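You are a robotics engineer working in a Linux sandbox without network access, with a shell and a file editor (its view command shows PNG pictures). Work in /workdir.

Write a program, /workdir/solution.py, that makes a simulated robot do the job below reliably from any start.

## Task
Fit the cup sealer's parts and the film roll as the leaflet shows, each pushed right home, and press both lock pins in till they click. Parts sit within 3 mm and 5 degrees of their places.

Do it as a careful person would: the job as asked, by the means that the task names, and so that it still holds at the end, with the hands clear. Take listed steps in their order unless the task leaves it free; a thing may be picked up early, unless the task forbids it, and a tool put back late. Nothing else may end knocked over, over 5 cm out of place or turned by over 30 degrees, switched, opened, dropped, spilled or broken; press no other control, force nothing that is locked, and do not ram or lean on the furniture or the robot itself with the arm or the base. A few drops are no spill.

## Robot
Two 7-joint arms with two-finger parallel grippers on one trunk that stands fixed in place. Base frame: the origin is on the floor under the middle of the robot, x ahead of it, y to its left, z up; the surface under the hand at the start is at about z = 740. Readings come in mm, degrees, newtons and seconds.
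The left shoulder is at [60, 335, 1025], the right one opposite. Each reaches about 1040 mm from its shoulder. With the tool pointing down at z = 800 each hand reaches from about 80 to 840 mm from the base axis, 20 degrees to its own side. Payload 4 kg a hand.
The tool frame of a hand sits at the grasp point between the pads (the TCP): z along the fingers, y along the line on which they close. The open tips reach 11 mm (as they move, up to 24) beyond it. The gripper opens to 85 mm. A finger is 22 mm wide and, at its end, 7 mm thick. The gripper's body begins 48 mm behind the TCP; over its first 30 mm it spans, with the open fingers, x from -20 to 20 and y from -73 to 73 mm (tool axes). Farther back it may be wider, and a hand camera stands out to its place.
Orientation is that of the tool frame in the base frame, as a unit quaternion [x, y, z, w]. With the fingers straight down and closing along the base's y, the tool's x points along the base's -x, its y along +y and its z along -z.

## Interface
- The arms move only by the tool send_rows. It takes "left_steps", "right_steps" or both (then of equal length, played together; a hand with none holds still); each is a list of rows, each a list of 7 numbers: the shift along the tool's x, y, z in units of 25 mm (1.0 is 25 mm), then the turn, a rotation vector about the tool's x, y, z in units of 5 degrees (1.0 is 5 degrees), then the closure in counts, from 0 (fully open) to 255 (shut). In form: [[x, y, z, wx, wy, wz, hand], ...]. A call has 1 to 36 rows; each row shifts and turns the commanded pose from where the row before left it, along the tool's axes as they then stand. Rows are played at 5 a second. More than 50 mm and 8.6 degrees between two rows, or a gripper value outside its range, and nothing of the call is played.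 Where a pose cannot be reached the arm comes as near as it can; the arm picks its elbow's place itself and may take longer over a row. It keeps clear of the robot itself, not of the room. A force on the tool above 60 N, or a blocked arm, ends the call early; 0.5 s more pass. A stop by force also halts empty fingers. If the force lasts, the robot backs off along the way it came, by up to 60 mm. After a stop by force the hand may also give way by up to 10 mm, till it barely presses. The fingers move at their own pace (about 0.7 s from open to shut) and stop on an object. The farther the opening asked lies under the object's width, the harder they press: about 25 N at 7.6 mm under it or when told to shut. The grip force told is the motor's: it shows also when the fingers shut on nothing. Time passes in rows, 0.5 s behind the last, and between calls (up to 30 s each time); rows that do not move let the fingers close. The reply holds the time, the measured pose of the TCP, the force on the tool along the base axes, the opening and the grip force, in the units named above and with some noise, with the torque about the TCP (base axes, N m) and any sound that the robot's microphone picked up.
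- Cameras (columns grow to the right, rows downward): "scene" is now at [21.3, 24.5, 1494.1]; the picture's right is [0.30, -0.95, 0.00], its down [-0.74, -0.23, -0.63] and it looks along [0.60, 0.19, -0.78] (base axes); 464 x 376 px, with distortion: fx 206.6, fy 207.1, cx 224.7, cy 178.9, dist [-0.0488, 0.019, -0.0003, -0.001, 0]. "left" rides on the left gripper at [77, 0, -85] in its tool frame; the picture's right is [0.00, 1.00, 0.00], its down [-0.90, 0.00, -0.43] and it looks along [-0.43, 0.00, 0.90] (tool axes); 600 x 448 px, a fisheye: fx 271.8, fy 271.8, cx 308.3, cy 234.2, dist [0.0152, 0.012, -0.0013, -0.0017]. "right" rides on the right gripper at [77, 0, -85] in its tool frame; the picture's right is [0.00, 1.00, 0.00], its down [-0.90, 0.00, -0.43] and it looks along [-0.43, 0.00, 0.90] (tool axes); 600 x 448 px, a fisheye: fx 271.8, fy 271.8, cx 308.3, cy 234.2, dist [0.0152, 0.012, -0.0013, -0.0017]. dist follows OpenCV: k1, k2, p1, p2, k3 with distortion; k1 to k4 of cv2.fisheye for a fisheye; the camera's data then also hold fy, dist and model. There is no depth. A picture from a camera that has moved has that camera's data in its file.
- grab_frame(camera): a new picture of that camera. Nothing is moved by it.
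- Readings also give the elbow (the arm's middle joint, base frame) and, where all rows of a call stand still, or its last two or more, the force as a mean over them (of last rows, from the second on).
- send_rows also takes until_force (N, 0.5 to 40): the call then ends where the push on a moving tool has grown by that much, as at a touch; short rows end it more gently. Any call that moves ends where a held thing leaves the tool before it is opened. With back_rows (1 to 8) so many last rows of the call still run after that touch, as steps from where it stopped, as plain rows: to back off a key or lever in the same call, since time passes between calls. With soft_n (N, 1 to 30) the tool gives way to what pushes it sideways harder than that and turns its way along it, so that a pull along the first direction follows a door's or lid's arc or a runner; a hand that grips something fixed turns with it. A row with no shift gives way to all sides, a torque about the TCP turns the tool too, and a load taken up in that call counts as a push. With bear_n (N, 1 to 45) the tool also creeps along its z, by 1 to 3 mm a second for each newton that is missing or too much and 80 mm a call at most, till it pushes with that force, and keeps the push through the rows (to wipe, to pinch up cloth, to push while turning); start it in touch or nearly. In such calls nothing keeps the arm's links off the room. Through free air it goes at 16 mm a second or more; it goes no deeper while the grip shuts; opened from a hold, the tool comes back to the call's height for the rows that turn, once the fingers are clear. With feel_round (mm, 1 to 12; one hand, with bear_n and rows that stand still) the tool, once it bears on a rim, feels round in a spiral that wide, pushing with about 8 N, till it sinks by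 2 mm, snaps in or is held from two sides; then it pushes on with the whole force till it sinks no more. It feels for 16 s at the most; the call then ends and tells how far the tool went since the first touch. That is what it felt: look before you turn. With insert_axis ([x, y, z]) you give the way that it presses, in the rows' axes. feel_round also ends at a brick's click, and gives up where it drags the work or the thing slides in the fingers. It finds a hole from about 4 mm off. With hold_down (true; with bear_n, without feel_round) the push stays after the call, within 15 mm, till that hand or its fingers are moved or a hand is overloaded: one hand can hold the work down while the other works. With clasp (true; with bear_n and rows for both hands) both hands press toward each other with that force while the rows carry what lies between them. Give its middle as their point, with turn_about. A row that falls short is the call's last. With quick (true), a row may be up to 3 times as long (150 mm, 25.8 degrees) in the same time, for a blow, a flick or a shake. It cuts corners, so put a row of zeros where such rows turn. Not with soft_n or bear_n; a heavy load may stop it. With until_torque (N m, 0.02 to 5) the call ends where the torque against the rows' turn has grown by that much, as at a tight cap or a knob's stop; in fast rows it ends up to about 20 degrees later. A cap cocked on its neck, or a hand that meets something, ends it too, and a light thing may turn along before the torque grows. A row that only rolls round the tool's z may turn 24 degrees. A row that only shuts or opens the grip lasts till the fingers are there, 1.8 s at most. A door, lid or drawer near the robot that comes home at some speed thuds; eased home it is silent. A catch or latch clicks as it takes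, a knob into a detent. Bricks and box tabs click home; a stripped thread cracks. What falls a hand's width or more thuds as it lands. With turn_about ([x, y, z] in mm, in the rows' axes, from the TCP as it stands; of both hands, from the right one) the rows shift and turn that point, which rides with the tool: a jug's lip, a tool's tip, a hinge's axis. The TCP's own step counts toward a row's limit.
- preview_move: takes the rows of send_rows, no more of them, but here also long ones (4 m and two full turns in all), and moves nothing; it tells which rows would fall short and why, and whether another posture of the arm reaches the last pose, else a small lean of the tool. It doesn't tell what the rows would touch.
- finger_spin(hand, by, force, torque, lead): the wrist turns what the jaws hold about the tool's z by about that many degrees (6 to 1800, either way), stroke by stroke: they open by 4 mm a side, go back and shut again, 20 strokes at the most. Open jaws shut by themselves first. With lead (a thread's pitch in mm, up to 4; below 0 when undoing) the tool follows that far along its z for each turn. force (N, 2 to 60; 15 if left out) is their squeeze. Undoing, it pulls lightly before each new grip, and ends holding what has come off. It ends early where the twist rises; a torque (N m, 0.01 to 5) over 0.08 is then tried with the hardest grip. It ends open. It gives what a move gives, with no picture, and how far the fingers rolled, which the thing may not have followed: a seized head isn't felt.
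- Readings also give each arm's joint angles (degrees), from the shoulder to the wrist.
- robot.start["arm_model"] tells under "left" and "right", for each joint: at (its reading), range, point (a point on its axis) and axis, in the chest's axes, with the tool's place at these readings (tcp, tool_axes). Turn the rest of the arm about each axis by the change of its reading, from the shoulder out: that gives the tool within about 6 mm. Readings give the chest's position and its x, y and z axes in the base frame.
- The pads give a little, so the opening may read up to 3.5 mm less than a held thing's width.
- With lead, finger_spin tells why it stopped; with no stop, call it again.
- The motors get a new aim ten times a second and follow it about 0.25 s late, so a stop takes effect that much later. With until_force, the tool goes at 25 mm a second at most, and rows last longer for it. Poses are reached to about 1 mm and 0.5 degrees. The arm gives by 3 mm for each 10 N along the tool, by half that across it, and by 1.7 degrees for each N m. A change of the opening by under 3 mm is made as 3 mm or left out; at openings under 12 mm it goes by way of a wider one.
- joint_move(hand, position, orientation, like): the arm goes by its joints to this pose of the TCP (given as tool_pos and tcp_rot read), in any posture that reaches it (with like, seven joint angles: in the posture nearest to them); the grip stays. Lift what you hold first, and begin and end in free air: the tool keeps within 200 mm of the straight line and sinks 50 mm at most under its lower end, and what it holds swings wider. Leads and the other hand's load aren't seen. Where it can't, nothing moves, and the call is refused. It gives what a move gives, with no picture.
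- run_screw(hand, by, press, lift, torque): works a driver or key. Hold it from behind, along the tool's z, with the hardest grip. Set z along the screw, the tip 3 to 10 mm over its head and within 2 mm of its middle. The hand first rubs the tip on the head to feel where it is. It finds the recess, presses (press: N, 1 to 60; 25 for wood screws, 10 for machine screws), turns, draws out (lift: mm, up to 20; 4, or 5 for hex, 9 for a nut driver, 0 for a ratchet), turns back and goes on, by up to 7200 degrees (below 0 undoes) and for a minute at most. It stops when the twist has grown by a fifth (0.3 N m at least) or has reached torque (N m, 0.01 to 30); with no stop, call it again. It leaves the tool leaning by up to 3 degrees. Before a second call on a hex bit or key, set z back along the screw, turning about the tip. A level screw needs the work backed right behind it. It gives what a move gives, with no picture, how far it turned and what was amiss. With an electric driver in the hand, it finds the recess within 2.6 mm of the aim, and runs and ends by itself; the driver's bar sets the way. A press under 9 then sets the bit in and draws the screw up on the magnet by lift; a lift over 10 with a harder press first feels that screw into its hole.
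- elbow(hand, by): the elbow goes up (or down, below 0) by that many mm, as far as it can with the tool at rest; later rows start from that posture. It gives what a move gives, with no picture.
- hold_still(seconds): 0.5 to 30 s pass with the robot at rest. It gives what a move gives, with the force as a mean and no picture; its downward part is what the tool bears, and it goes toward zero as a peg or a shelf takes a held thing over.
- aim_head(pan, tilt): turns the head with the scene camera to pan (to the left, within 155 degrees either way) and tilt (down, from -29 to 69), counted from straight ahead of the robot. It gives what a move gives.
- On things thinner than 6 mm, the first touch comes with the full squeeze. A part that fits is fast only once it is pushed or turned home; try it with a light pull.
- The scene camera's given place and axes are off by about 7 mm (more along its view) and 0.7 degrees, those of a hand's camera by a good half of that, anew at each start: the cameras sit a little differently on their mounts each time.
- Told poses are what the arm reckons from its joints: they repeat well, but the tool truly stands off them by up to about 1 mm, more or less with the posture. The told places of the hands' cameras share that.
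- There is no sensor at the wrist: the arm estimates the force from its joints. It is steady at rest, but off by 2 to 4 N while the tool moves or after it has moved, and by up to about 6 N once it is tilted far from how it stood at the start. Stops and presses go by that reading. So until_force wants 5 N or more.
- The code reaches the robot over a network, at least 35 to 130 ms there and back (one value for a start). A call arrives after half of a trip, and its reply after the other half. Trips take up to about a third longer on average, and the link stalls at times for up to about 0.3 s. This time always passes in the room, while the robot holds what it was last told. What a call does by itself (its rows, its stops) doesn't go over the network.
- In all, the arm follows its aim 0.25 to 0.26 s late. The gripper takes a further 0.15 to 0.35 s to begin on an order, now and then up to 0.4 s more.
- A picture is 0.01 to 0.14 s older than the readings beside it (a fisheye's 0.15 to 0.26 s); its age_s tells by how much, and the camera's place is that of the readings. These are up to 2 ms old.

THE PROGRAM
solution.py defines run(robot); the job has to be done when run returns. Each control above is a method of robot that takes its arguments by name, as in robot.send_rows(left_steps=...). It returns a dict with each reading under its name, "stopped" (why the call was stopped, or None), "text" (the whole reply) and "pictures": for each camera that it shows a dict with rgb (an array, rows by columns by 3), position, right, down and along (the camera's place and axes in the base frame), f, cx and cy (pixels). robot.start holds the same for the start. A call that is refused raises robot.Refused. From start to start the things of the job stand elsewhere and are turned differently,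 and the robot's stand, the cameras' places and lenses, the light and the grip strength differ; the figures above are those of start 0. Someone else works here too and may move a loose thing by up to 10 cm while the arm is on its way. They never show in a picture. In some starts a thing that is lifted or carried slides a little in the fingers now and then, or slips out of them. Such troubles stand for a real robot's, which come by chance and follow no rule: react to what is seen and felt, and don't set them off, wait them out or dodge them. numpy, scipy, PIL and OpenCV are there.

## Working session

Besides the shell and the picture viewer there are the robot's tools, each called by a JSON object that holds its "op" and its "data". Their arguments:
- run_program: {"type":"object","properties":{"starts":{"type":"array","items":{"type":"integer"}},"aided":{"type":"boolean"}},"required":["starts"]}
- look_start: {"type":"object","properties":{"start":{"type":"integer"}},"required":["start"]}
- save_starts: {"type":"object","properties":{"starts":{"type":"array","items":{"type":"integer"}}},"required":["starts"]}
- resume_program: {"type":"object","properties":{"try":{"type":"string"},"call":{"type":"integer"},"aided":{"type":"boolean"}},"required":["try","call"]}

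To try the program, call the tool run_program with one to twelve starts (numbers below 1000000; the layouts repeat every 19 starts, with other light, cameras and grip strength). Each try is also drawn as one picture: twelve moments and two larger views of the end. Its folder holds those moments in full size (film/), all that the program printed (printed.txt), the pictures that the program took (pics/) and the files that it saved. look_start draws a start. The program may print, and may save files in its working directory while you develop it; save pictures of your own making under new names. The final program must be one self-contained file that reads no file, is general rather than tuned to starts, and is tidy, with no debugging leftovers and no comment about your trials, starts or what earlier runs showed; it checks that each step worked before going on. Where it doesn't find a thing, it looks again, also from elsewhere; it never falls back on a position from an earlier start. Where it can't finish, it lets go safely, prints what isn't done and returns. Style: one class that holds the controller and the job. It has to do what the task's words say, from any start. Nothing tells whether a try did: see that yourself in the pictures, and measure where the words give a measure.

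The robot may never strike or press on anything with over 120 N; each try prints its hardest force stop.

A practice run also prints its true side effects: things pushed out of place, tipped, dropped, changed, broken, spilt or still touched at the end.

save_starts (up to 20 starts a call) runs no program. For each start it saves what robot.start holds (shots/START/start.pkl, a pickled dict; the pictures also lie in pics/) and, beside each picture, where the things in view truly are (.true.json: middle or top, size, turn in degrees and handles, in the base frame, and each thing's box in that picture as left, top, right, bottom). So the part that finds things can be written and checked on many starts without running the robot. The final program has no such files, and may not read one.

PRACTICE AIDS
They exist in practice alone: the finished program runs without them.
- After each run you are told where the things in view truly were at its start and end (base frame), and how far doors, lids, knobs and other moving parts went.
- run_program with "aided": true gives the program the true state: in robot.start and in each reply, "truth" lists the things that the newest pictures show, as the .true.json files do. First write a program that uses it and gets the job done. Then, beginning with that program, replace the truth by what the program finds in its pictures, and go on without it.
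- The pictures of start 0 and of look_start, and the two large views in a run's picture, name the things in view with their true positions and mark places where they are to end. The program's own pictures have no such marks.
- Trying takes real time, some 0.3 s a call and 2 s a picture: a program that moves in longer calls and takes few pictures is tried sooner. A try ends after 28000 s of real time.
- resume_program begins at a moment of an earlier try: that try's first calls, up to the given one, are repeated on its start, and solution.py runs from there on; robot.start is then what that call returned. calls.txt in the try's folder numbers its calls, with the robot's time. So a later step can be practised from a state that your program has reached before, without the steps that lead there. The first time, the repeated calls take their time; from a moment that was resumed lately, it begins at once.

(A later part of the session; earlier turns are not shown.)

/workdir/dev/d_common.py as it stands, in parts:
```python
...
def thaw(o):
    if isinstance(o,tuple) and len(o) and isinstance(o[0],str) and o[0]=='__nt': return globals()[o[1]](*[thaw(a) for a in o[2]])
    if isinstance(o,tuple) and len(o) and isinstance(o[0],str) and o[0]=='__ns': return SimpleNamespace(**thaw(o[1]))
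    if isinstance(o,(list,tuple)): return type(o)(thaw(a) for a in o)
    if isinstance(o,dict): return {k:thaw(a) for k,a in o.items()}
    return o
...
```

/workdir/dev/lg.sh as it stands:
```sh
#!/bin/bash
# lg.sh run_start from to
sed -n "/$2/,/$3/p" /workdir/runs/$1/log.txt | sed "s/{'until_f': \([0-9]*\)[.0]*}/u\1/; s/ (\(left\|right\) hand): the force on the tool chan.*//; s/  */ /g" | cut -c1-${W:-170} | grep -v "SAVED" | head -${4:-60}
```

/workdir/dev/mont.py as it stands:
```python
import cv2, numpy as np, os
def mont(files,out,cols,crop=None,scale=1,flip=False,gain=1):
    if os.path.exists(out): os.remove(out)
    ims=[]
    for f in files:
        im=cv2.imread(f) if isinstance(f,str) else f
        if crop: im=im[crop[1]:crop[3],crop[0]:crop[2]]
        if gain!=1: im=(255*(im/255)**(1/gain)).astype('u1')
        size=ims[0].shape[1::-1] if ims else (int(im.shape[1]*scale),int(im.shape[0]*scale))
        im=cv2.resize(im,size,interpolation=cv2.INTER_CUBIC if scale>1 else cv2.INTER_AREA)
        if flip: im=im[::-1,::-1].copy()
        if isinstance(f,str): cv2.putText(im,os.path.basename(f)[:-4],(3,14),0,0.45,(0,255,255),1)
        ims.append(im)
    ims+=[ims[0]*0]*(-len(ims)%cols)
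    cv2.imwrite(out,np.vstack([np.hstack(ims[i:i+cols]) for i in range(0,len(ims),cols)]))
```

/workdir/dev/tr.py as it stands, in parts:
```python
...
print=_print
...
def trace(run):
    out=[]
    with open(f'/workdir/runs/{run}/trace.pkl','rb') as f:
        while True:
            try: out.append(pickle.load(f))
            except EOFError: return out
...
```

```bash
cd /workdir; dev/lg.sh 018_start59 "PLAN left guide" "PLAN film" 110 | grep -v "REFUSED\|  track\| track " | cut -c1-150
```

```text
[157 299s] PLAN left guide roller right cost 85 tilt 30 w 17.7 cam dn n=10 1.8s
[181 331s] grip right 17.9 40.5
[187 336s] held 0.81 true-est [-0.7 -0.3 0.7] -0
[187 336s] FAKE SLIDE [2.8 0.5 3. ]
[187 336s] route right 3 [40. 15.25] 3.2s
[200 367s] ACROSS dist 260 along y 0.93 10s
[200 367s] held [0. 1.2 4. 0. ]0.69 [-0.7 2.1 4.1 0. ]0.74 true-est [ 1.2 -0. -1.2] -1
[204 371s] held 0.74 true-est [ 1. -0.1 -1.9] -1
[204 371s] sealer [ 0.3 -0.2 0.1 0. ] 0.75/516
[210 377s] held 0.69 true-est [ 1.5 -0. -1.6] -1
[210 377s] sealer [ 0. -0.2 0.1 0. ] 0.76/1040
[214 381s] enter rim 146.0 left 152.9
[215 384s] send r 13.9mm u6 F [-1. -0.8 0.9] at [ -81.8 -154.3 166.7] o 17.9 
[216 390s] send r 132.8mm u8 F [-0.7 0.2 -5.6] at [-81.6 -60. 164.9] o 17.9 STOP row 26
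[217 394s] send r 38.5mm u8 F [-2.9 -3.4 -9.7] at [-82.5 -25.2 164.8] o 17.9 
[218 398s] send r 23.7mm u8 F [-2.3 -5.3 -7.6] at [-84.8 -10.3 164.8] o 17.9 STOP row 17
[218 398s] slid left guide roller short 0 left -5.2 felt False
[219 401s] send r 10.0mm u7 F [-0.9 -6.3 2.1] at [-84.4 -10.7 163.9] o 17.9 
left guide roller: the roller does not go in as it should
[223 407s] PUT BACK
[244 449s] ACROSS dist 260 along y 0.64 29s
[244 449s] held 0.72 0.79 true-est [ 1.5 -0.4 -2.1] 1
[246 454s] send r 47.9mm u8 F [-1.2 0.4 0.1] at [270.3 23.3 184.7] o 17.2 
[250 457s] enter rim 30.0 left 36.7
[251 460s] send r 13.7mm u6 F [ 0.2 -0.2 1.2] at [270. 23.7 176.5] o 17.2 STOP row 10
[252 462s] send r 5.7mm u6 F [-0.3 -0.1 1.3] at [269.8 23.5 176.5] o 17.2 STOP row 6
[255 466s] send r 8.2mm u6 F [-0.9 0.1 -0.2] at [269.7 26.9 171.1] o 17.2 
[255 466s] entered True 5
[256 470s] send r 31.3mm u6 F [-0.5 -0.7 1.8] at [269.7 26.8 146.3] o 17.2 STOP row 16
[257 471s] send r 6.5mm u6 F [-0.8 -0.3 2.9] at [269.7 26.6 146.3] o 17.2 STOP row 6
[260 476s] PLAN left guide roller right cost 55 tilt 30 w 17.7 cam dn n=10 2.2s
[281 500s] grip right 17.2 41.3
[287 506s] held 0.59 true-est [-0.8 0.4 1. ] -0
[295 521s] held 0.84 true-est [-0.3 -0.2 0.7] -0
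[295 521s] sealer [-1.7 0.6 -0.1 -0.1] 0.54/422
[301 527s] held 0.74 true-est [-0.8 -0.1 0.6] 0
[301 527s] sealer [-0.5 0.7 -0.1 -0.5] 0.73/836
[305 531s] enter rim 146.0 left 153.4
[306 534s] send r 14.4mm u6 F [-0.1 -1.8 -0.4] at [ -81.7 -151.8 165.1] o 17.2 
[307 541s] send r 133.0mm u8 F [-0.5 -0.6 1. ] at [-81.7 -19.1 165.2] o 17.2 
[308 544s] send r 20.3mm u8 F [ 0.3 -1.3 0. ] at [-81.8 -13. 165.5] o 17.2 STOP row 9
[308 544s] slid left guide roller short 0 left 0.2 felt True
[309 546s] send r 10.0mm u7 F [-0.5 -0.9 0.7] at [-81.6 -13.2 165.3] o 17.2 STOP row 7
[313 553s] PUSH left guide roller
[318 559s] sealer [-0.1 -0. -0.1 -0.2] 0.82/467
[323 564s] send r 24.0mm u8 F [-0.8 -0.7 1.4] at [-80.3 -40.6 152.4] o 12.3 
[324 567s] send r 19.2mm u8 F [-0.8 -1.1 1.4] at [-81.1 -35.3 152.7] o 12.3 STOP row 10
[324 567s] slid left guide roller short 0 left -0.1 felt True
[325 568s] pushed True
[325 568s] DONE left guide roller
[325 568s] PLAN right guide roller right cost 63 tilt 30 w 17.7 cam dn n=11 1.7s
[353 610s] grip right 17.9 41.1
[359 616s] held 0.76 true-est [-0.9 -0. 1.2] -0
[359 616s] FAKE SLIDE [1.2 0.5 3.5]
[374 649s] ACROSS dist 260 along y 0.92 13s
[374 649s] held [ 0.1 1. 3.4 -0. ]0.74 [ 0.3 0.9 3.4 -0. ]0.70 true-est [ 0.3 -0.2 0.2] -1
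[378 653s] held 0.76 true-est [-0.2 0.7 0.8] -0
[378 653s] sealer [-0. 0.3 0. -0.1] 0.72/494
[384 659s] held 0.79 true-est [ 0.1 -0.3 0.2] -0
[384 659s] sealer [ 0. 0. 0.1 -0.1] 0.73/990
[388 663s] enter rim 146.0 left 153.3
[389 666s] send r 14.3mm u6 F [-0.5 -1. 0.5] at [ 82.2 -153.2 163.5] o 17.9 
[390 673s] send r 133.4mm u8 F [-0.5 -0.1 0.2] at [ 82.9 -18.5 164.6] o 17.9 
[391 676s] send r 18.8mm u8 F [ 0.2 0.1 -0.6] at [ 81.9 -14.7 164.5] o 17.9 STOP row 8
[391 676s] slid right guide roller short 0 left 1.0 felt True
[392 678s] send r 10.0mm u7 F [0.2 0.4 0.1] at [ 82.2 -15.1 163.6] o 17.9 STOP row 7
[396 684s] PUSH right guide roller
[401 690s] sealer [ 0. -0.4 -0. 0.1] 0.69/508
[402 693s] send r 24.1mm u8 F [-0.7 0.2 1.2] at [ 82.3 -41.8 156.3] o 12.7 
[403 695s] send r 20.0mm u8 F [-0.2 -1.2 0.9] at [ 81.5 -35.9 156.7] o 12.7 STOP row 10
[403 695s] slid right guide roller short 0 left 0.1 felt True
[404 697s] pushed True
[404 697s] DONE right guide roller
[404 697s] PLAN inner reel disc left cost 63 tilt 45 w 4 cam dn n=4 1.6s
inner reel disc: the inner disc is no longer where it was seen
[440 759s] found inner disc [586 454 746] 0.93 missing [] 5s leaflet [array([723.79, 477.17, 0.12])]
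[440 759s] PLAN inner reel disc left cost 59 tilt 45 w 4 cam dn n=4 1.0s
[462 791s] grip left 4.0 37.2
[468 796s] held 0.95 true-est [-0.3 -0.4 1. ] -0
[468 796s] FAKE SLIDE [ 1.8 0.5 -0.8]
[474 809s] held 0.78 true-est [ 1.1 -0.1 -0.4] -0
[474 809s] sealer [0.1 0.5 0.1 0. ] 0.82/434
[480 815s] held 0.84 true-est [ 0.9 0.6 -0.3] -0
[480 815s] sealer [0. 0.1 0.1 0. ] 0.85/854
[484 819s] enter rim 178.0 left 185.3
[485 822s] send l 14.3mm u6 F [ 0.2 -1.5 -0.3] at [-118.2 -121.9 282.4] o 4.0 
[486 828s] send l 141.4mm u8 F [-0.8 1.6 -7.9] at [-117.9 -17.4 282.7] o 4.0 STOP row 29
[487 835s] send l 60.5mm u8 F [-2.8 -2.5 -5.8] at [-117.7 42.8 282.5] o 4.0 
[488 839s] send l 20.3mm u8 F [-7.6 -5.5 -5. ] at [-121.2 61.7 282.1] o 4.4 
[488 839s] slid inner reel disc short 0 left -12.6 felt False
inner reel disc: the inner disc does not go in as it should
[502 868s] ACROSS dist 259 along y 0.99 20s
[502 868s] held 0.93 0.94 true-est [ 1.1 -0.2 0.1] -0
[502 868s] sealer [-0.2 0.3 0.2 0. ] 0.28/438
inner reel disc: the sealer may have been shifted
[538 946s] SEALER AGAIN [576.72 88.77 -88.62] 0.61 0.60 0.19 0.13
```

```bash
cd /workdir; sed -n '/538 946s/,$p' runs/018_start59/log.txt | sed "s/{'until_f': \([0-9]*\)[.0]*}/u\1/; s/ (\(left\|right\) hand): the force on the tool chan.*//; s/  */ /g" | grep -v REFUSED | cut -c1-170 | head -60
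```

```text
[538 946s] SEALER AGAIN [576.72 88.77 -88.62] 0.61 0.60 0.19 0.13
[547 975s] held 0.82 true-est [0.6 0.4 0.1] -1
[547 975s] sealer [ 0.1 -0.1 -0.1 0.2] 0.78/431
[553 981s] held 0.91 true-est [ 0.5 -0.1 -0.4] -1
[553 981s] sealer [ 0.3 -0.1 -0.1 0.1] 0.84/850
[557 985s] enter rim 178.0 left 185.3
[558 988s] send l 14.3mm u6 F [-0.5 0. -0.7] at [-118.4 -121.6 283.2] o 4.0 
[559 995s] send l 141.2mm u8 F [-0.3 1.7 -8. ] at [-117.9 8.2 282.5] o 4.0 STOP row 35
[560 1000s] send l 34.9mm u8 F [-1.9 -3.4 -6. ] at [-117.4 42.6 282.2] o 4.0 
[561 1003s] send l 20.5mm u8 F [-8.2 -5.9 -5.9] at [-120.8 62.4 282.4] o 4.4 
[561 1003s] slid inner reel disc short 0 left -13.3 felt False
inner reel disc: the inner disc does not go in as it should
[564 1010s] PUT BACK
[580 1043s] ACROSS dist 260 along y 0.94 24s
[580 1043s] held [-0. 1.1 17.4 -0. ]0.56 [-4.5 4.6 21.4 -0. ]0.77 true-est [-0. -0.1 0.3] 1
[582 1049s] send l 47.8mm u8 F [ 0.3 -0.1 0.2] at [-392.5 -25.3 112.6] o 4.0 
[583 1054s] send l 45.3mm u6 F [ 0.3 -0.7 2.2] at [-391.9 -24.9 75. ] o 4.0 STOP row 22
[584 1056s] send l 7.7mm u6 F [ 0.2 -0.8 2.3] at [-391.9 -25. 75. ] o 4.0 STOP row 5
[587 1061s] PLAN inner reel disc left cost 40 tilt 45 w 4 cam dn n=4 1.5s
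[594 1077s] track inner disc [ 1.2 -0.6 -0.2] at [586.6 453.7 746.1] 0.72 0.91 0.92 [87] err [-0.6 -0.8 -0.6] -0
[600 1084s] track inner disc [-0.1 0.1 0.2] at [586.5 453.8 746.4] 0.53 0.94 0.95 [87 97] err [-0.4 -0.9 -0.9] -0
[606 1090s] track inner disc [-0.1 0.1 0.4] at [586.3 454. 746.8] 0.45 0.93 0.93 [ 87 97 125] err [-0.3 -1. -1.3] -0
[611 1096s] grip left 4.0 37.7
[617 1102s] held 0.79 true-est [-0.8 -0.2 1.7] -0
[623 1113s] held 0.41 true-est [-1.2 -0.1 1.4] 0
[623 1113s] sealer [ 0. -0. 0. 0.] 0.05/332
[629 1119s] held 0.61 true-est [-0.9 -0.3 1.3] 1
[629 1119s] sealer [-0.1 -0. -0. 0. ] 0.04/658
[633 1124s] enter rim 178.0 left 185.3
[634 1126s] send l 14.3mm u6 F [-1. -0.2 -0.7] at [-118.1 -122.2 282. ] o 4.0 
[635 1128s] send l 141.6mm u8 F [-1.6 -1.2 1. ] at [-118.8 -104.6 282. ] o 4.0 STOP row 7
[636 1130s] send l 71.8mm u8 F [-1.2 -0.1 0.9] at [-119.4 -101. 282.3] o 4.0 STOP row 4
[637 1131s] send l 72.0mm u8 F [-2.6 -1.6 1.4] at [-119.9 -99.4 282.1] o 4.0 STOP row 4
[637 1131s] slid inner reel disc short 0 left 148.3 felt False
[638 1132s] send l 0.0mm {} F [-1.5 -0.3 1.4] at [-118.5 -98.3 281.4] o 12.0 {'heard': 'thud'}
[640 1135s] PUSH inner reel disc
[644 1140s] sealer [ 0.1 0. 0. -0. ] 0.06/368
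[649 1151s] send l 140.8mm u8 F [-1.2 -0.2 0.2] at [-116.8 -16.5 251.6] o 20.8 
[650 1154s] send l 31.3mm u8 F [-1.7 -3.5 1.2] at [-117.6 13.7 251.1] o 20.8 
[651 1156s] send l 21.3mm u8 F [-2.9 -3.5 1.9] at [-118.3 19. 252.2] o 20.8 STOP row 8
[651 1156s] slid inner reel disc short 0 left 1.9 felt True
[652 1160s] pushed True
[652 1160s] DONE inner reel disc
[652 1160s] SAVED 5 real 2215s robot 1606s
[652 1160s] PLAN film roll left cost 113 tilt 35 w 13.2 cam up n=8 5.5s
[658 1173s] track roll [2.6 5. 0.4] at [518. 365.4 746.8] 0.58 0.98 0.50 [288] err [-0.2 -0.5 -0.8] -0
[664 1180s] track roll [ 0.1 -0. 0.2] at [518.1 365.4 746.9] 0.57 0.98 0.99 [294 346] err [-0.2 -0.4 -0.9] -0
[670 1186s] track roll [0. 0.1 0.1] at [518.1 365.4 747. ] 0.98 0.98 0.98 [295 346 397] err [-0.2 -0.5 -1. ] -0
[675 1192s] grip left 13.7 40.4
[681 1198s] held 0.96 true-est [-0.1 0.2 0.6] 1
[681 1198s] FAKE SLIDE [-0.9 1.8 -1.3]
[683 1204s] join l 0.0mm {} F [-0.6 0.6 -1.8] at [-129.9 -327.7 161.9] o 12.7 {'heard': 'thud'}
[688 1211s] held [ 1.1 2.2 5.9 -0.8]0.97 true-est [-0.1 -0.4 1. ] 0
[692 1215s] held 0.96 true-est [-0.3 0.1 0.8] 0
[692 1215s] sealer [ 0. 0. -0. -0.] 0.04/239
film roll: the sealer may have been shifted
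film roll: the sealer is not to be seen
film roll: the sealer is not to be seen
film roll: the sealer is not to be seen
film roll: the sealer is not to be seen
```

View /workdir/runs/018_start59/film.png

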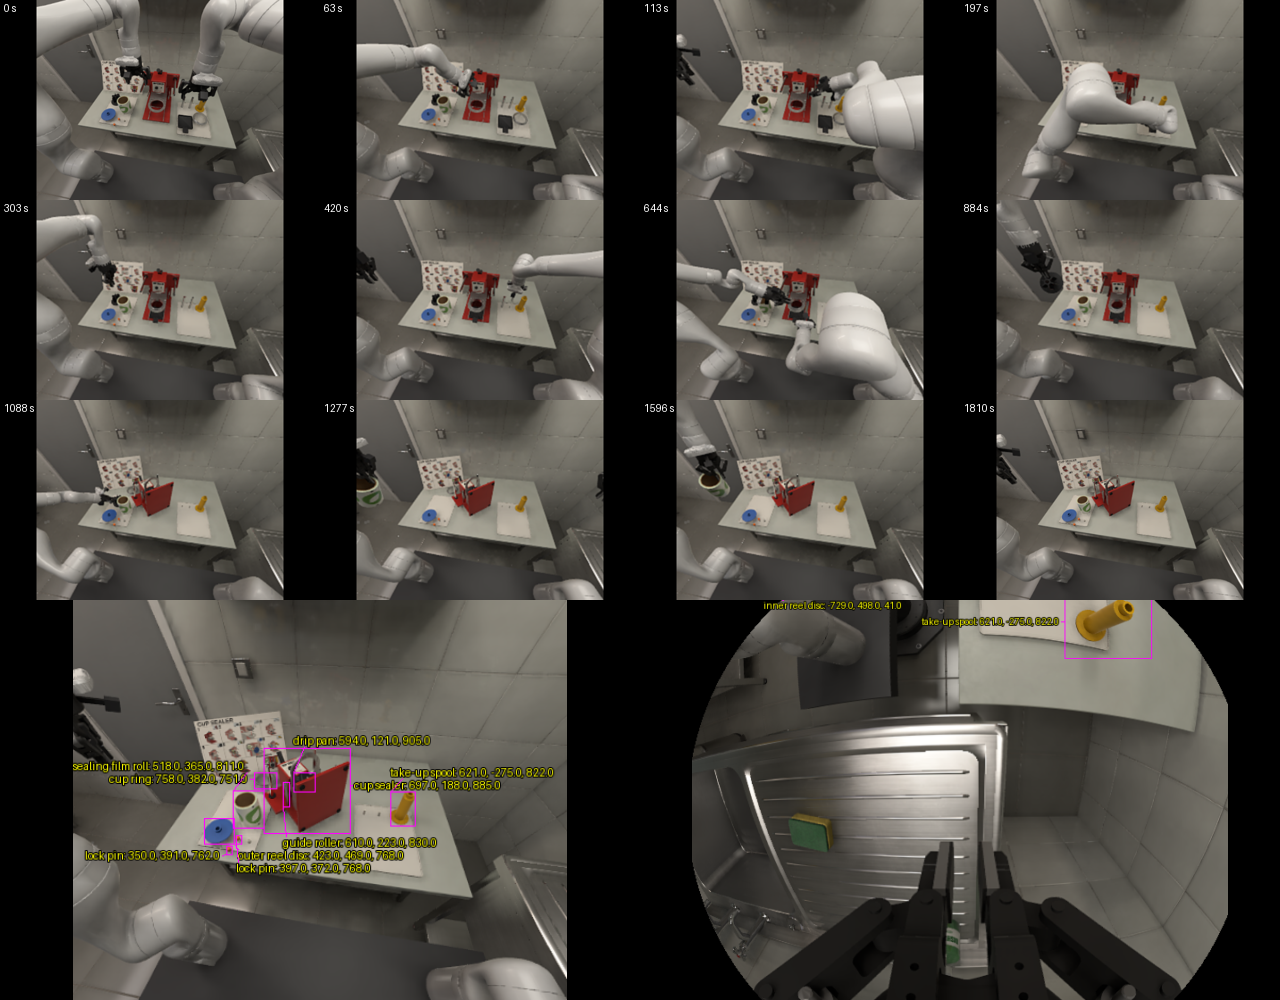

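```bash
cd /workdir/dev; export OMP_NUM_THREADS=1 OPENBLAS_NUM_THREADS=1; cat > /tmp/v5.py <<'EOF'
exec(open('/workdir/dev/tr.py').read())
for e in trace('018_start59'):
    name,d,args=thaw(e); now=d['now']
    if not 800<now['clock']<1120: continue
    tr=now.get('truth') or []; tr=tr['things'] if isinstance(tr,dict) else tr
    print(name,d['robot'],round(now['clock']),[(t['centre'],t['yaw'],t['tilt']) for t in tr if t['name']=='cup sealer'],np.array(now['left_tool_pos']))
EOF
python /tmp/v5.py; sed -n '/^56[0-9]\|^57[0-9]\|^580/p' ../runs/018_start59/calls.txt | cut -c1-220
```

```text
track_held 474 809 [([583.0, 91.0, 938.0], -91.0, 0)] [ 420.   211.5 1022.8]
track_sealer 474 809 [([583.0, 91.0, 938.0], -91.0, 0)] [ 420.   211.5 1022.8]
track_held 480 815 [([583.0, 91.0, 938.0], -91.0, 0)] [ 449.   211.1 1023. ]
track_sealer 480 815 [([583.0, 91.0, 938.0], -91.0, 0)] [ 449.   211.1 1023. ]
track_held 494 848 [([577.0, 88.0, 938.0], -88.0, 0)] [ 420.7  211.3 1023.4]
across 502 868 [([577.0, 88.0, 938.0], -88.0, 0)] [ 420.6  211.3 1023.1]
track_sealer 502 868 [([577.0, 88.0, 938.0], -88.0, 0)] [ 420.6  211.3 1023.1]
track_held 547 975 [([577.0, 88.0, 938.0], -88.0, 0)] [ 410.   202.8 1022.6]
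track_sealer 547 975 [([577.0, 88.0, 938.0], -88.0, 0)] [ 410.   202.8 1022.6]
track_held 553 981 [([577.0, 88.0, 938.0], -88.0, 0)] [ 436.7  202.2 1022.4]
track_sealer 553 981 [([577.0, 88.0, 938.0], -88.0, 0)] [ 436.7  202.2 1022.4]
track_held 569 1019 [([693.0, 192.0, 885.0], -51.0, 89)] [547.3 475.4 917.1]
across 580 1043 [([693.0, 192.0, 885.0], -51.0, 89)] [547.5 475.3 916.9]
track 594 1077 [([693.0, 192.0, 885.0], -51.0, 89)] [549.3 474.5 917.2]
track 600 1084 [([693.0, 192.0, 885.0], -51.0, 89)] [550.2 474.7 862. ]
track 606 1090 [([693.0, 192.0, 885.0], -51.0, 89)] [549.9 474.  832.2]
track_held 617 1102 [([693.0, 192.0, 885.0], -51.0, 89)] [550.9 474.4 916.3]
track_held 623 1113 [([694.0, 190.0, 885.0], -49.0, 89)] [ 407.9  203.6 1022. ]
track_sealer 623 1113 [([694.0, 190.0, 885.0], -49.0, 89)] [ 407.9  203.6 1022. ]
track_held 629 1119 [([696.0, 189.0, 885.0], -48.0, 89)] [ 436.7  201.  1021.8]
track_sealer 629 1119 [([696.0, 189.0, 885.0], -48.0, 89)] [ 436.7  201.  1021.8]
560 1003.4 s send_rows
561 1007.5 s send_rows
562 1008.3 s send_rows
563 1009.5 s send_rows
564 1013.3 s joint_move
565 1015.9 s joint_move
566 1017.7 s joint_move
567 1018.9 s hold_still
568 1019.0 s grab_frame
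569 1022.5 s joint_move
570 1024.8 s joint_move
571 1027.6 s joint_move
572 1029.8 s joint_move
573 1031.0 s hold_still
574 1031.1 s grab_frame
575 1033.7 s joint_move
576 1035.8 s joint_move
577 1038.0 s joint_move
578 1040.1 s joint_move
579 1042.7 s joint_move
580 1046.3 s send_rows
```

```bash
cd /workdir
dev/lg.sh 018_start103 "PLAN drip" "FAILED" 50 | grep -v REFUSED | cut -c1-150; echo; dev/lg.sh 018_start100 "PLAN left guide" "FAILED" 200 | grep "found\|PLAN\|DROP\|^[a-z]" | cut -c1-130 | head -16;  echo; dev/lg.sh 018_start102 "PLAN right guide" "FAILED" 200 | grep "found\|PLAN\|DROP\|^[a-z]" | cut -c1-130 | head -12
```

```text
[58 145s] PLAN drip pan right cost 133 tilt 18 w 40 cam up n=2 2.2s
[66 191s] track pan [-0.9 0.5 0.5] at [ 354.7 -244.9 746.2] 0.51 0.79 0.84 [126] err [-0.7 -0.1 -0.2] -0
[72 198s] track pan [-0.1 0.1 0.2] at [ 354.6 -244.8 746.4] 0.41 0.80 0.80 [126 171] err [-0.6 -0.2 -0.4] -0
[78 203s] track pan [ 0. -0.1 -0.1] at [ 354.6 -244.8 746.4] 0.65 0.81 0.82 [126 171 206] err [-0.7 -0.2 -0.4] -0
[83 209s] grip right 40.1 39.7
[88 214s] DROPPED drip pan False
[90 217s] grip right 0.0 33.0
drip pan: dropped on purpose
[104 236s] found pan [ 358 -246 744] 0.70 missing [] 20s leaflet [array([606.62, 379.12, 0.26])]
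drip pan: no hand finds a way to pick it and fit it
[118 275s] found pan [ 359 -246 745] 0.79 missing [] 23s leaflet [array([606.62, 379.12, 0.26])]
drip pan: no hand finds a way to pick it and fit it
[132 315s] found pan [ 340 -228 744] 0.76 missing [] 23s leaflet [array([606.62, 379.12, 0.26])]
[132 315s] PLAN drip pan left cost 83 tilt 18 w 40 cam up n=6 1.4s
[140 352s] track pan [-1.8 0.1 2. ] at [ 338. -228.2 746.2] 0.51 0.76 0.75 [122] err [ 19. -16.8 -0.2] -0
[146 359s] track pan [-0.1 0.1 -0.1] at [ 337.9 -228.1 746.2] 0.65 0.76 0.77 [122 161] err [ 19.1 -16.9 -0.2] -0
[150 363s] track pan [-0.1 0.2 0. ] at [ 337.8 -227.9 746.2] 0.62 0.73 0.74 [122 161 191] err [ 19.2 -17.1 -0.2] -0
[155 368s] grip left 0.0 33.3
drip pan: the fingers did not close on the pan as they should
[178 403s] found pan [ 338 -228 746] 0.73 missing [] 16s leaflet [array([606.62, 379.12, 0.26])]
[178 403s] PLAN drip pan left cost 91 tilt 18 w 40 cam up n=8 3.8s
[185 432s] track pan [ 1.3 -0.2 0.4] at [ 339.2 -228.3 746.6] 0.44 0.77 0.74 [118] err [ 17.8 -16.8 -0.6] -0
[191 438s] track pan [-0.1 0.3 0.3] at [ 339.1 -228. 746.8] 0.39 0.76 0.76 [118 152] err [ 17.9 -17. -0.8] -0
[197 444s] track pan [0. 0.1 0.2] at [ 339.1 -228. 747. ] 0.35 0.74 0.76 [118 152 183] err [ 17.9 -17.1 -1. ] -0
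[202 450s] grip left 0.0 32.1
drip pan: the fingers did not close on the pan as they should
[222 479s] found pan [ 339 -228 747] 0.81 missing [] 21s leaflet [array([606.62, 379.12, 0.26])]
[222 479s] PLAN drip pan left cost 91 tilt 18 w 40 cam up n=8 3.7s
[232 521s] track pan [-0.4 0.3 -0.5] at [ 338.8 -227.8 746.4] 0.38 0.69 0.72 [122] err [ 18.2 -17.2 -0.4] -0
[238 528s] track pan [-0.1 0.3 0.1] at [ 338.7 -227.5 746.5] 0.64 0.72 0.75 [122 163] err [ 18.3 -17.5 -0.5] -0
[242 532s] track pan [-0.1 -0.2 -0. ] at [ 338.6 -227.8 746.5] 0.55 0.71 0.73 [122 163 194] err [ 18.4 -17.2 -0.5] -0
[246 536s] grip right 0.0 32.3
drip pan: the fingers did not close on the pan as they should
[264 562s] found pan [ 341 -264 747] 0.77 missing [] 19s leaflet [array([606.62, 379.12, 0.26])]
drip pan: no hand finds a way to pick it and fit it
[278 598s] found pan [ 323 -248 745] 0.73 missing [] 25s leaflet [array([606.62, 379.12, 0.26])]
[278 598s] PLAN drip pan left cost 121 tilt 18 w 40 cam up n=14 6.5s
[287 646s] track pan [-1.8 0.5 0.8] at [ 321.2 -247.1 745.9] 0.46 0.68 0.70 [122] err [35.8 2.1 0.1] -0
[293 652s] track pan [-0.2 0.3 -0.2] at [ 321. -246.8 745.7] 0.52 0.70 0.55 [122 163] err [36.1 1.8 0.3] -0
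[299 658s] track pan [ 0.1 -0.1 -0.1] at [ 321. -246.9 745.6] 0.62 0.70 0.68 [122 161 191] err [36. 1.9 0.4] -0
[304 664s] grip left 0.0 32.4
drip pan: the fingers did not close on the pan as they should
[323 692s] found pan [ 321 -247 745] 0.68 missing [] 31s leaflet [array([606.62, 379.12, 0.26])]
[323 692s] PLAN drip pan left cost 87 tilt 18 w 40 cam up n=6 3.4s
[330 727s] track pan [0.5 0.1 0.5] at [ 321.4 -247. 745.9] 0.46 0.71 0.71 [122] err [35.6 2. 0.1] -0
[336 733s] track pan [-0.2 0. -0.1] at [ 321.2 -247. 745.8] 0.52 0.71 0.71 [122 160] err [35.8 2. 0.2] -0
[342 739s] track pan [ 0.1 0.1 -0.3] at [ 321.3 -246.9 745.4] 0.57 0.71 0.71 [122 160 191] err [35.7 1.9 0.6] -0
[347 744s] grip left 0.0 29.8
drip pan: the fingers did not close on the pan as they should
[365 771s] found pan [ 321 -247 746] 0.67 missing [] 48s leaflet [array([606.62, 379.12, 0.26])]

[262 467s] PLAN left guide roller right cost 50 tilt 20 w 17.7 cam dn n=10 2.9s
[287 498s] DROPPED left guide roller True
left guide roller: dropped on purpose
[302 518s] found roller [931 170 752] LYING 0.58 missing [] 80s leaflet [array([589.25, 444.73, -0.05])]
[302 518s] PLAN left guide roller right cost 67 tilt 20 w 17.7 cam dn n=5 1.5s
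right guide roller: no hand finds a way to pick it and fit it
[394 679s] found roller [576 486 752] LYING 0.71 missing [] 83s leaflet [array([589.25, 444.73, -0.05])]
right guide roller: no hand finds a way to pick it and fit it
[406 724s] found roller [932 139 752] LYING 0.62 missing [] 120s leaflet [array([589.25, 444.73, -0.05])]
right guide roller: no hand finds a way to pick it and fit it
[418 770s] found roller [720 149 743] 0.73 missing [] 5s leaflet [array([589.25, 444.73, -0.05])]
[418 770s] PLAN right guide roller left cost 118 tilt 20 w 17.7 cam dn n=7 1.2s
right guide roller: the roller is no longer where it was seen
[438 803s] found roller [935 84 752] LYING 0.59 missing [] 43s leaflet [array([589.25, 444.73, -0.05])]
right guide roller: no hand finds a way to pick it and fit it
[450 848s] found roller [ 293 -615 752] LYING 0.59 missing [] 59s leaflet [array([589.25, 444.73, -0.05])]

[394 662s] PLAN right guide roller left cost 82 tilt 30 w 17.7 cam dn n=4 1.7s
[433 720s] DROPPED right guide roller True
right guide roller: dropped on purpose
[453 750s] found roller [933 30 750] LYING 0.66 missing [] 124s leaflet [array([613.97, 449.32, -0.35])]
right guide roller: no hand finds a way to pick it and fit it
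[467 799s] found roller [ 291 -617 752] LYING 0.56 missing [] 53s leaflet [array([613.97, 449.32, -0.35])]
right guide roller: no hand finds a way to pick it and fit it
[481 847s] found roller [469 -67 751] LYING 0.57 missing [] 43s leaflet [array([613.97, 449.32, -0.35])]
right guide roller: no hand finds a way to pick it and fit it
[495 895s] found roller [931 181 752] LYING 0.74 missing [] 54s leaflet [array([613.97, 449.32, -0.35])]
right guide roller: no hand finds a way to pick it and fit it
[509 944s] found roller [931 176 752] LYING 0.60 missing [] 79s leaflet [array([613.97, 449.32, -0.35])]
```

```bash
cd /workdir; for s in 62 72 67 71 77; do echo "== $s"; grep -h "FAKE\|ACROSS\|PLAN\|  held" runs/018_start$s/log.txt | awk '/PLAN/{k=$4" "$5} /FAKE/{printf "\n%s fake %s %s %s %s:", k,$5,$6,$7,$8; n=0; next} /ACROSS/{printf " X"; next} /held/{n++; if(n<=2 && k!=""){sub(/.*held /,""); gsub(/ +/," "); sub(/true-est/,"e"); printf " %s |",$0}}' | cut -c1-200; echo; done
```

```text
== 62
 0.89 e [-0.6 -0.8 -0.1] -0 |
drip pan fake [0. 0. 1.2] : 0.87 e [-0.2 -0.8 -0.9] 1 | 0.70 e [ 0.4 -0.7 -1. ] 1 |
cup ring fake [0.6 2.3 3.6] : 0.54 e [ 0.8 -0.1 3.3] 4 | 0.55 e [ 1.4 -0.5 3.8] 3 | X
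left guide fake [ 2.2 4.1 -5.8]: X [ 2.2 4.1 -6. -0. ]0.83 [-0.7 5.5 -4.8 -0. ]0.77 e [ 1.5 -0.3 -1. ] -1 | 0.71 e [ 0.4 0.3 -1. ] -1 |
right guide fake [-2.9 1.1 -2.2] : X [-0.1 0. -3.4 -0. ]0.74 [-4.8 1.9 -2. -0. ]0.80 e [ 0.6 -0.8 -0.4] -0 | 0.61 e [ 0.1 -0.5 -0.9] -0 |
inner reel fake [-2.3 2.2 -3. ]: X [-2.1 1.7 -2.5 0. ]0.88 [-3.5 2.9 -2.5 0. ]0.68 e [-0.7 -0.4 -0.2] -0 | 0.81 e [-0.7 -0.3 0.1] -1 |
film roll fake [2. 3.2 6. ]: [ 2. 3.8 6.3 -0.5]0.61 e [ 0.5 -1.4 1.4] 0 | 0.51 e [ 0.5 -1.2 1.1] 1 |
outer reel fake [-1.1 3.1 0.8] : X [-0.9 2.9 0.6 -0. ]0.88 [-1.2 3.1 0.5 -0. ]0.82 e [-0.3 -0. 0.6] -0 | 0.86 e [-0.3 -0.2 0.6] -0 |
take-up spool fake [ 0.4 3.1 -3.1]: X [ 0.8 3.6 -3.8 -0. ]0.83 [-0.3 3.5 -3.3 -0. ]0.75 e [-0.7 -0.2 -0.1] 0 | 0.78 e [-1.1 -0.1 -0.3] 0 | X
left lock fake [-1.9 3.5 5.6] : X [ -0.1 -0.4 -28.7 0. ]0.63 [-2.2 3.4 5. -0. ]0.53 e [0.1 0.3 0.9] 1 | 0.49 e [-0.3 0.5 0.6] 1 | X
right lock fake [1.9 2. 1.1] : X [ 4. 15.9 8. 0. ]0.52 0.32 e [ 2.2 -0.2 1.6] 1 | X [ 1. 11.9 -9.2 0. ]0.47 [-0. 1.9 2. 0. ]0.50 e [ 1.6 -0.4 -0. ] -1 |

== 72
 0.94 e [-0.9 0.2 0.1] -0 |
drip pan fake [ 0. 0. -0.5]: 0.87 e [-1.3 0.3 0.5] 1 | 0.87 e [-1.4 -0.5 -0. ] -0 |
cup ring fake [ 0.6 0.8 -4.: X [ 0.6 1.1 -3.9 -0.1]0.62 [ 0.7 0.4 -3.9 -0.5]0.72 e [-0.5 -0.4 -0.8] 0 | 0.54 e [-0.3 0.4 -1. ] -0 |
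left guide fake [-2.7 1.5 -6.4] : X [-0.1 -0. -7. -0. ]0.59 [-4.5 2.3 -5.5 -0. ]0.75 e [-0.3 0.8 -0.3] -0 | 0.79 e [-0.4 0.8 -0.5] -0 |
right guide fake [-0.9 3.4 3.2] : X [ 0. 3.1 2.5 -0. ]0.78 [ 1.9 2.8 1.6 -0. ]0.57 e [-1.2 -0.2 1.3] 1 | 0.80 e [-1.7 -0.2 1.6] 1 |
inner reel fake [0.1 2.8 3.6] : X [-0.5 3.4 3.3 0. ]0.86 [ 1.6 1.4 3.5 -0. ]0.61 e [-0.6 0.3 2.3] 0 | 0.82 e [-0.8 -0.1 2.7] 0 |
film roll fake [1.7 0.8 6.7] : [ 1.5 0.9 6.6 -0.7]0.65 e [-0.3 -0.4 -0.9] 0 | 0.67 e [-0.3 -0.1 0. ] -0 |
outer reel fake [-2.3 3.8 -0.4] : X [-1.8 3.4 -0.1 0. ]0.83 [-1.9 3.5 -0.3 0. ]0.70 e [-0.5 -0.4 0.5] 0 | 0.81 e [-0.2 0.3 0.7] 0 |
take-up spool fake [-0.2 2.4 6.7] : X [-0.1 2.7 6.5 0. ]0.63 [-0. 2.8 6.5 0. ]0.76 e [ 0.5 -0.8 0. ] -0 | 0.60 e [ 1. -0.4 -0.3] 0 |
left lock fake [-0.6 0.9 -2.2] : X [-0.2 0.6 -5.5 -0. ]0.52 [-0.3 0.6 -4.8 -0. ]0.49 e [0.1 0.6 1. ] -3 | 0.57 e [-0.3 0.7 1.4] 3 | X
right lock fake [-0.3 4.4 -0.4] : 0.32 e [-0.2 0.3 4.6] -0 | 0.33 e [-0.3 0. 4.5] -0 |

== 67
 0.94 e [-0.6 -0.4 0.1] -0 |
drip pan fake [-0. 0. -1.2] : X [ 1.7 4.7 -1.3 0. ]0.80 [ 1.7 10. 1.2 -0. ]0.52 e [ 1.4 -0.1 -6.8] -1 | 0.70 e [ 1.8 0.3 -7.6] 3 |
cup ring fake [0.3 1.1 2.2] : X [0.2 1. 2. 0.2]0.67 [0.2 1.4 2.4 0.1]0.66 e [-0.5 -0. 0.1] -0 | 0.64 e [ 0.2 -0.1 0.7] 1 |
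left guide fake [-0.9 0.4 -1.6] : X [-0.1 0.2 -1.9 -0. ]0.78 [-0. 0.2 -1.6 -0. ]0.72 e [-0.7 0.7 1.2] 1 | 0.72 e [-0.9 0.7 1. ] -0 |
right guide fake [-2.9 4.1 6. ]: X [-2.1 -1.3 -6.3 0. ]0.72 [-7.1 0.8 -5.4 -0. ]0.63 e [ 0.4 0.6 -1. ] -0 | 0.73 e [ 1.5 0.1 -1. ] -0 |
inner reel fake [ 2.8 3.6 -2.6]: 0.88 e [2.4 0.3 0.1] -2 | 0.87 e [ 2.5 -0.5 0.3] -2 | X
film roll fake [-1.6 1.7 -5. ]: [-1.3 1.5 -5.1 -0.3]0.65 e [ 0.1 -0.2 0.2] -0 | 0.67 e [-0.1 -0.9 0.8] -0 |
outer reel fake [-1.3 1.5 1.2] : 0.80 e [-0.1 -0.2 2.7] -0 | 0.82 e [0.1 0.3 2.5] 0 |
take-up spool fake [0.3 4. 0.7] : X [ 1.6 4.8 -0.4 0. ]0.78 [0. 5. 0.5 0. ]0.74 e [-0.7 0. -0.7] 0 | 0.78 e [-0.7 -0.3 0. ] -0 |
left lock fake [-2.4 2.7 -6. ]: X [ 3.8 16.5 -10.1 -0. ]0.48 [-0.5 1.5 -9.4 -0. ]0.53 e [-0.9 -0.7 1.4] -3 | 0.45 e [-0.8 0. 1.5] 3 | X
right lock fake [-2. 1. -2.8] : X 0.24 0.32 e [ 0.1 -0.2 -0. ] 1 | X [ 2. 10.1 -4.8 0. ]0.40 0.34 e [-0.4 0.2 -0. ] -0 | X

== 71
 0.84 e [-0.2 0.4 -0.3] -0 |
drip pan fake [-0. 0. 2.7] : 0.92 e [ 0.6 0.7 -2.8] 3 | 0.96 e [ 0.9 0. -2.5] 3 |
cup ring fake [-0.9 0.1 3.7] : X [-1. 0.2 3.7 0.4]0.68 [-1. 1.4 4.2 -0.1]0.71 e [-0.6 -0.4 -0.4] -0 | 0.66 e [-0.1 0. 0. ] 1 |
left guide fake [-1.8 3. -5.7] : X [-0.2 2.5 -6.6 -0. ]0.70 [ 0.9 2.5 -6.7 -0. ]0.71 e [-2.5 0.5 2.6] 2 | 0.79 e [-2.4 0.2 2.4] 1 |
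right guide fake [-0.7 1.6 -4.6] : X [-0.1 1.2 -5. 0. ]0.71 [-0.8 2.1 -4.8 0. ]0.73 e [-0. 0.3 -0.4] -0 | 0.63 e [-0.8 0.4 -0.1] -0 |
inner reel fake [2.5 1. 6.5] : X [ 1.9 2.3 5.8 -0. ]0.97 [ 1.9 1.8 6.4 -0. ]0.79 e [-0.1 -0.2 -0.8] -0 | 0.88 e [-0.2 0.6 -0.9] -0 |
film roll fake [-1.3 0.8 2.4] : [-1. 1.6 2.4 -0.9]0.78 e [ 0.3 0. -0.5] -0 | 0.76 e [ 0.2 -0.2 0. ] -0 |
outer reel fake [-1.8 3.4 -6.7] : X [-2. 3.4 -7.1 0. ]0.94 [-2. 3.4 -7.1 0. ]0.88 e [-0.2 -0.6 0.5] 0 | 0.94 e [-0.7 0.2 0. ] -0 |
take-up spool fake [ 0.2 1.6 -5.4]: X [ 0.2 1.5 -5.4 0. ]0.71 [ 0.3 1.6 -5.3 -0. ]0.71 e [ 0.7 -0.4 -0. ] 0 | 0.76 e [ 0.4 0.5 -0.2] 0 | X
left lock fake [2.7 2.5 4.4] : X 0.24 [0.2 4.5 7.3 0. ]0.51 e [ 1. 1.1 -2.3] -2 | X [0. 0.3 3.4 0. ]0.55 [0.1 0.2 3.5 0. ]0.48 e [-1.1 0.1 -1.2] -0 | X X X
right lock fake [ 0.1 2.9 -1.: X [ 0. 1. -22.7 -0. ]0.43 0.49 e [ 2.3 -0.3 0.8] 1 | X [1. 2.8 2.8 0. ]0.43 [-0.1 2.3 -2.5 0. ]0.46 e [0.2 0.2 0.1] -2 | X

== 77
 0.82 e [ 0.2 -1. 0.8] -0 |
drip pan fake [0. 0. 1.4] : 0.69 e [ 0.6 -0. -0.7] 1 | 0.67 e [ 0.5 -0.4 -1. ] 1 |
cup ring fake [-0.5 1. -5.6] : X [-0.5 1.2 -5.7 -0. ]0.64 [-0.4 2.1 -4.8 -0.5]0.58 e [ 0.1 -0.6 0.4] 0 | 0.63 e [-0.4 -0.5 -0.1] 1 |
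left guide fake [-2.5 1.9 -5.3] : X [ 0.1 0.1 -6.3 0. ]0.70 [-4. 2.8 -4.8 0. ]0.62 e [ 0.1 -0.1 -1.5] -0 | 0.76 e [-0.3 -0.6 -0.8] -1 |
right guide fake [0.6 0.7 2.5] : X [-0. 0.9 2.7 -0. ]0.82 [-1.7 1.8 3.5 -0. ]0.74 e [ 0.2 0.3 -1.2] -1 | 0.61 e [ 0.5 -0.4 -0.3] -1 |
inner reel fake [ 2.2 4.9 -1.1]: X [ 1.8 5.5 -1.7 0. ]0.87 [-0.2 0.4 2.4 -0. ]0.48 e [ 2.1 -0. 0.8] -3 | 0.74 e [ 2. -0.6 1. ] -4 |
film roll fake [2.3 0.8 2.4] : [2.6 1.2 2.1 0.8]0.85 e [ 0.6 1.2 -0.5] 0 | 0.83 e [0.1 1.2 0.1] 0 |
outer reel fake [-0.9 1.9 1.3] : 0.91 e [-1.5 0. 2.3] -1 | 0.93 e [-1.2 0.5 2.4] -0 |
take-up spool fake [ 1.5 0.4 -2.7]: X [ 0.5 0.2 -2.2 -0. ]0.85 [ 1.7 0.6 -3.2 -0. ]0.89 e [ 0.1 -0.4 0.6] 0 | 0.89 e [-0.2 0.1 0.3] 0 | X
left lock fake [-3. 2.3 0.2] : X [ 0.1 0.3 13.9 -0. ]0.41 [-3.4 1.6 -1.8 0. ]0.51 e [-0.1 0.3 0.3] -1 | 0.56 e [0.5 0.1 1. ] 2 | X
right lock fake [ 1.9 1. -5.7]: 0.51 e [ 1. -0.1 0.2] 6 | 0.45 e [1.2 0.5 0.5] 6 |
```

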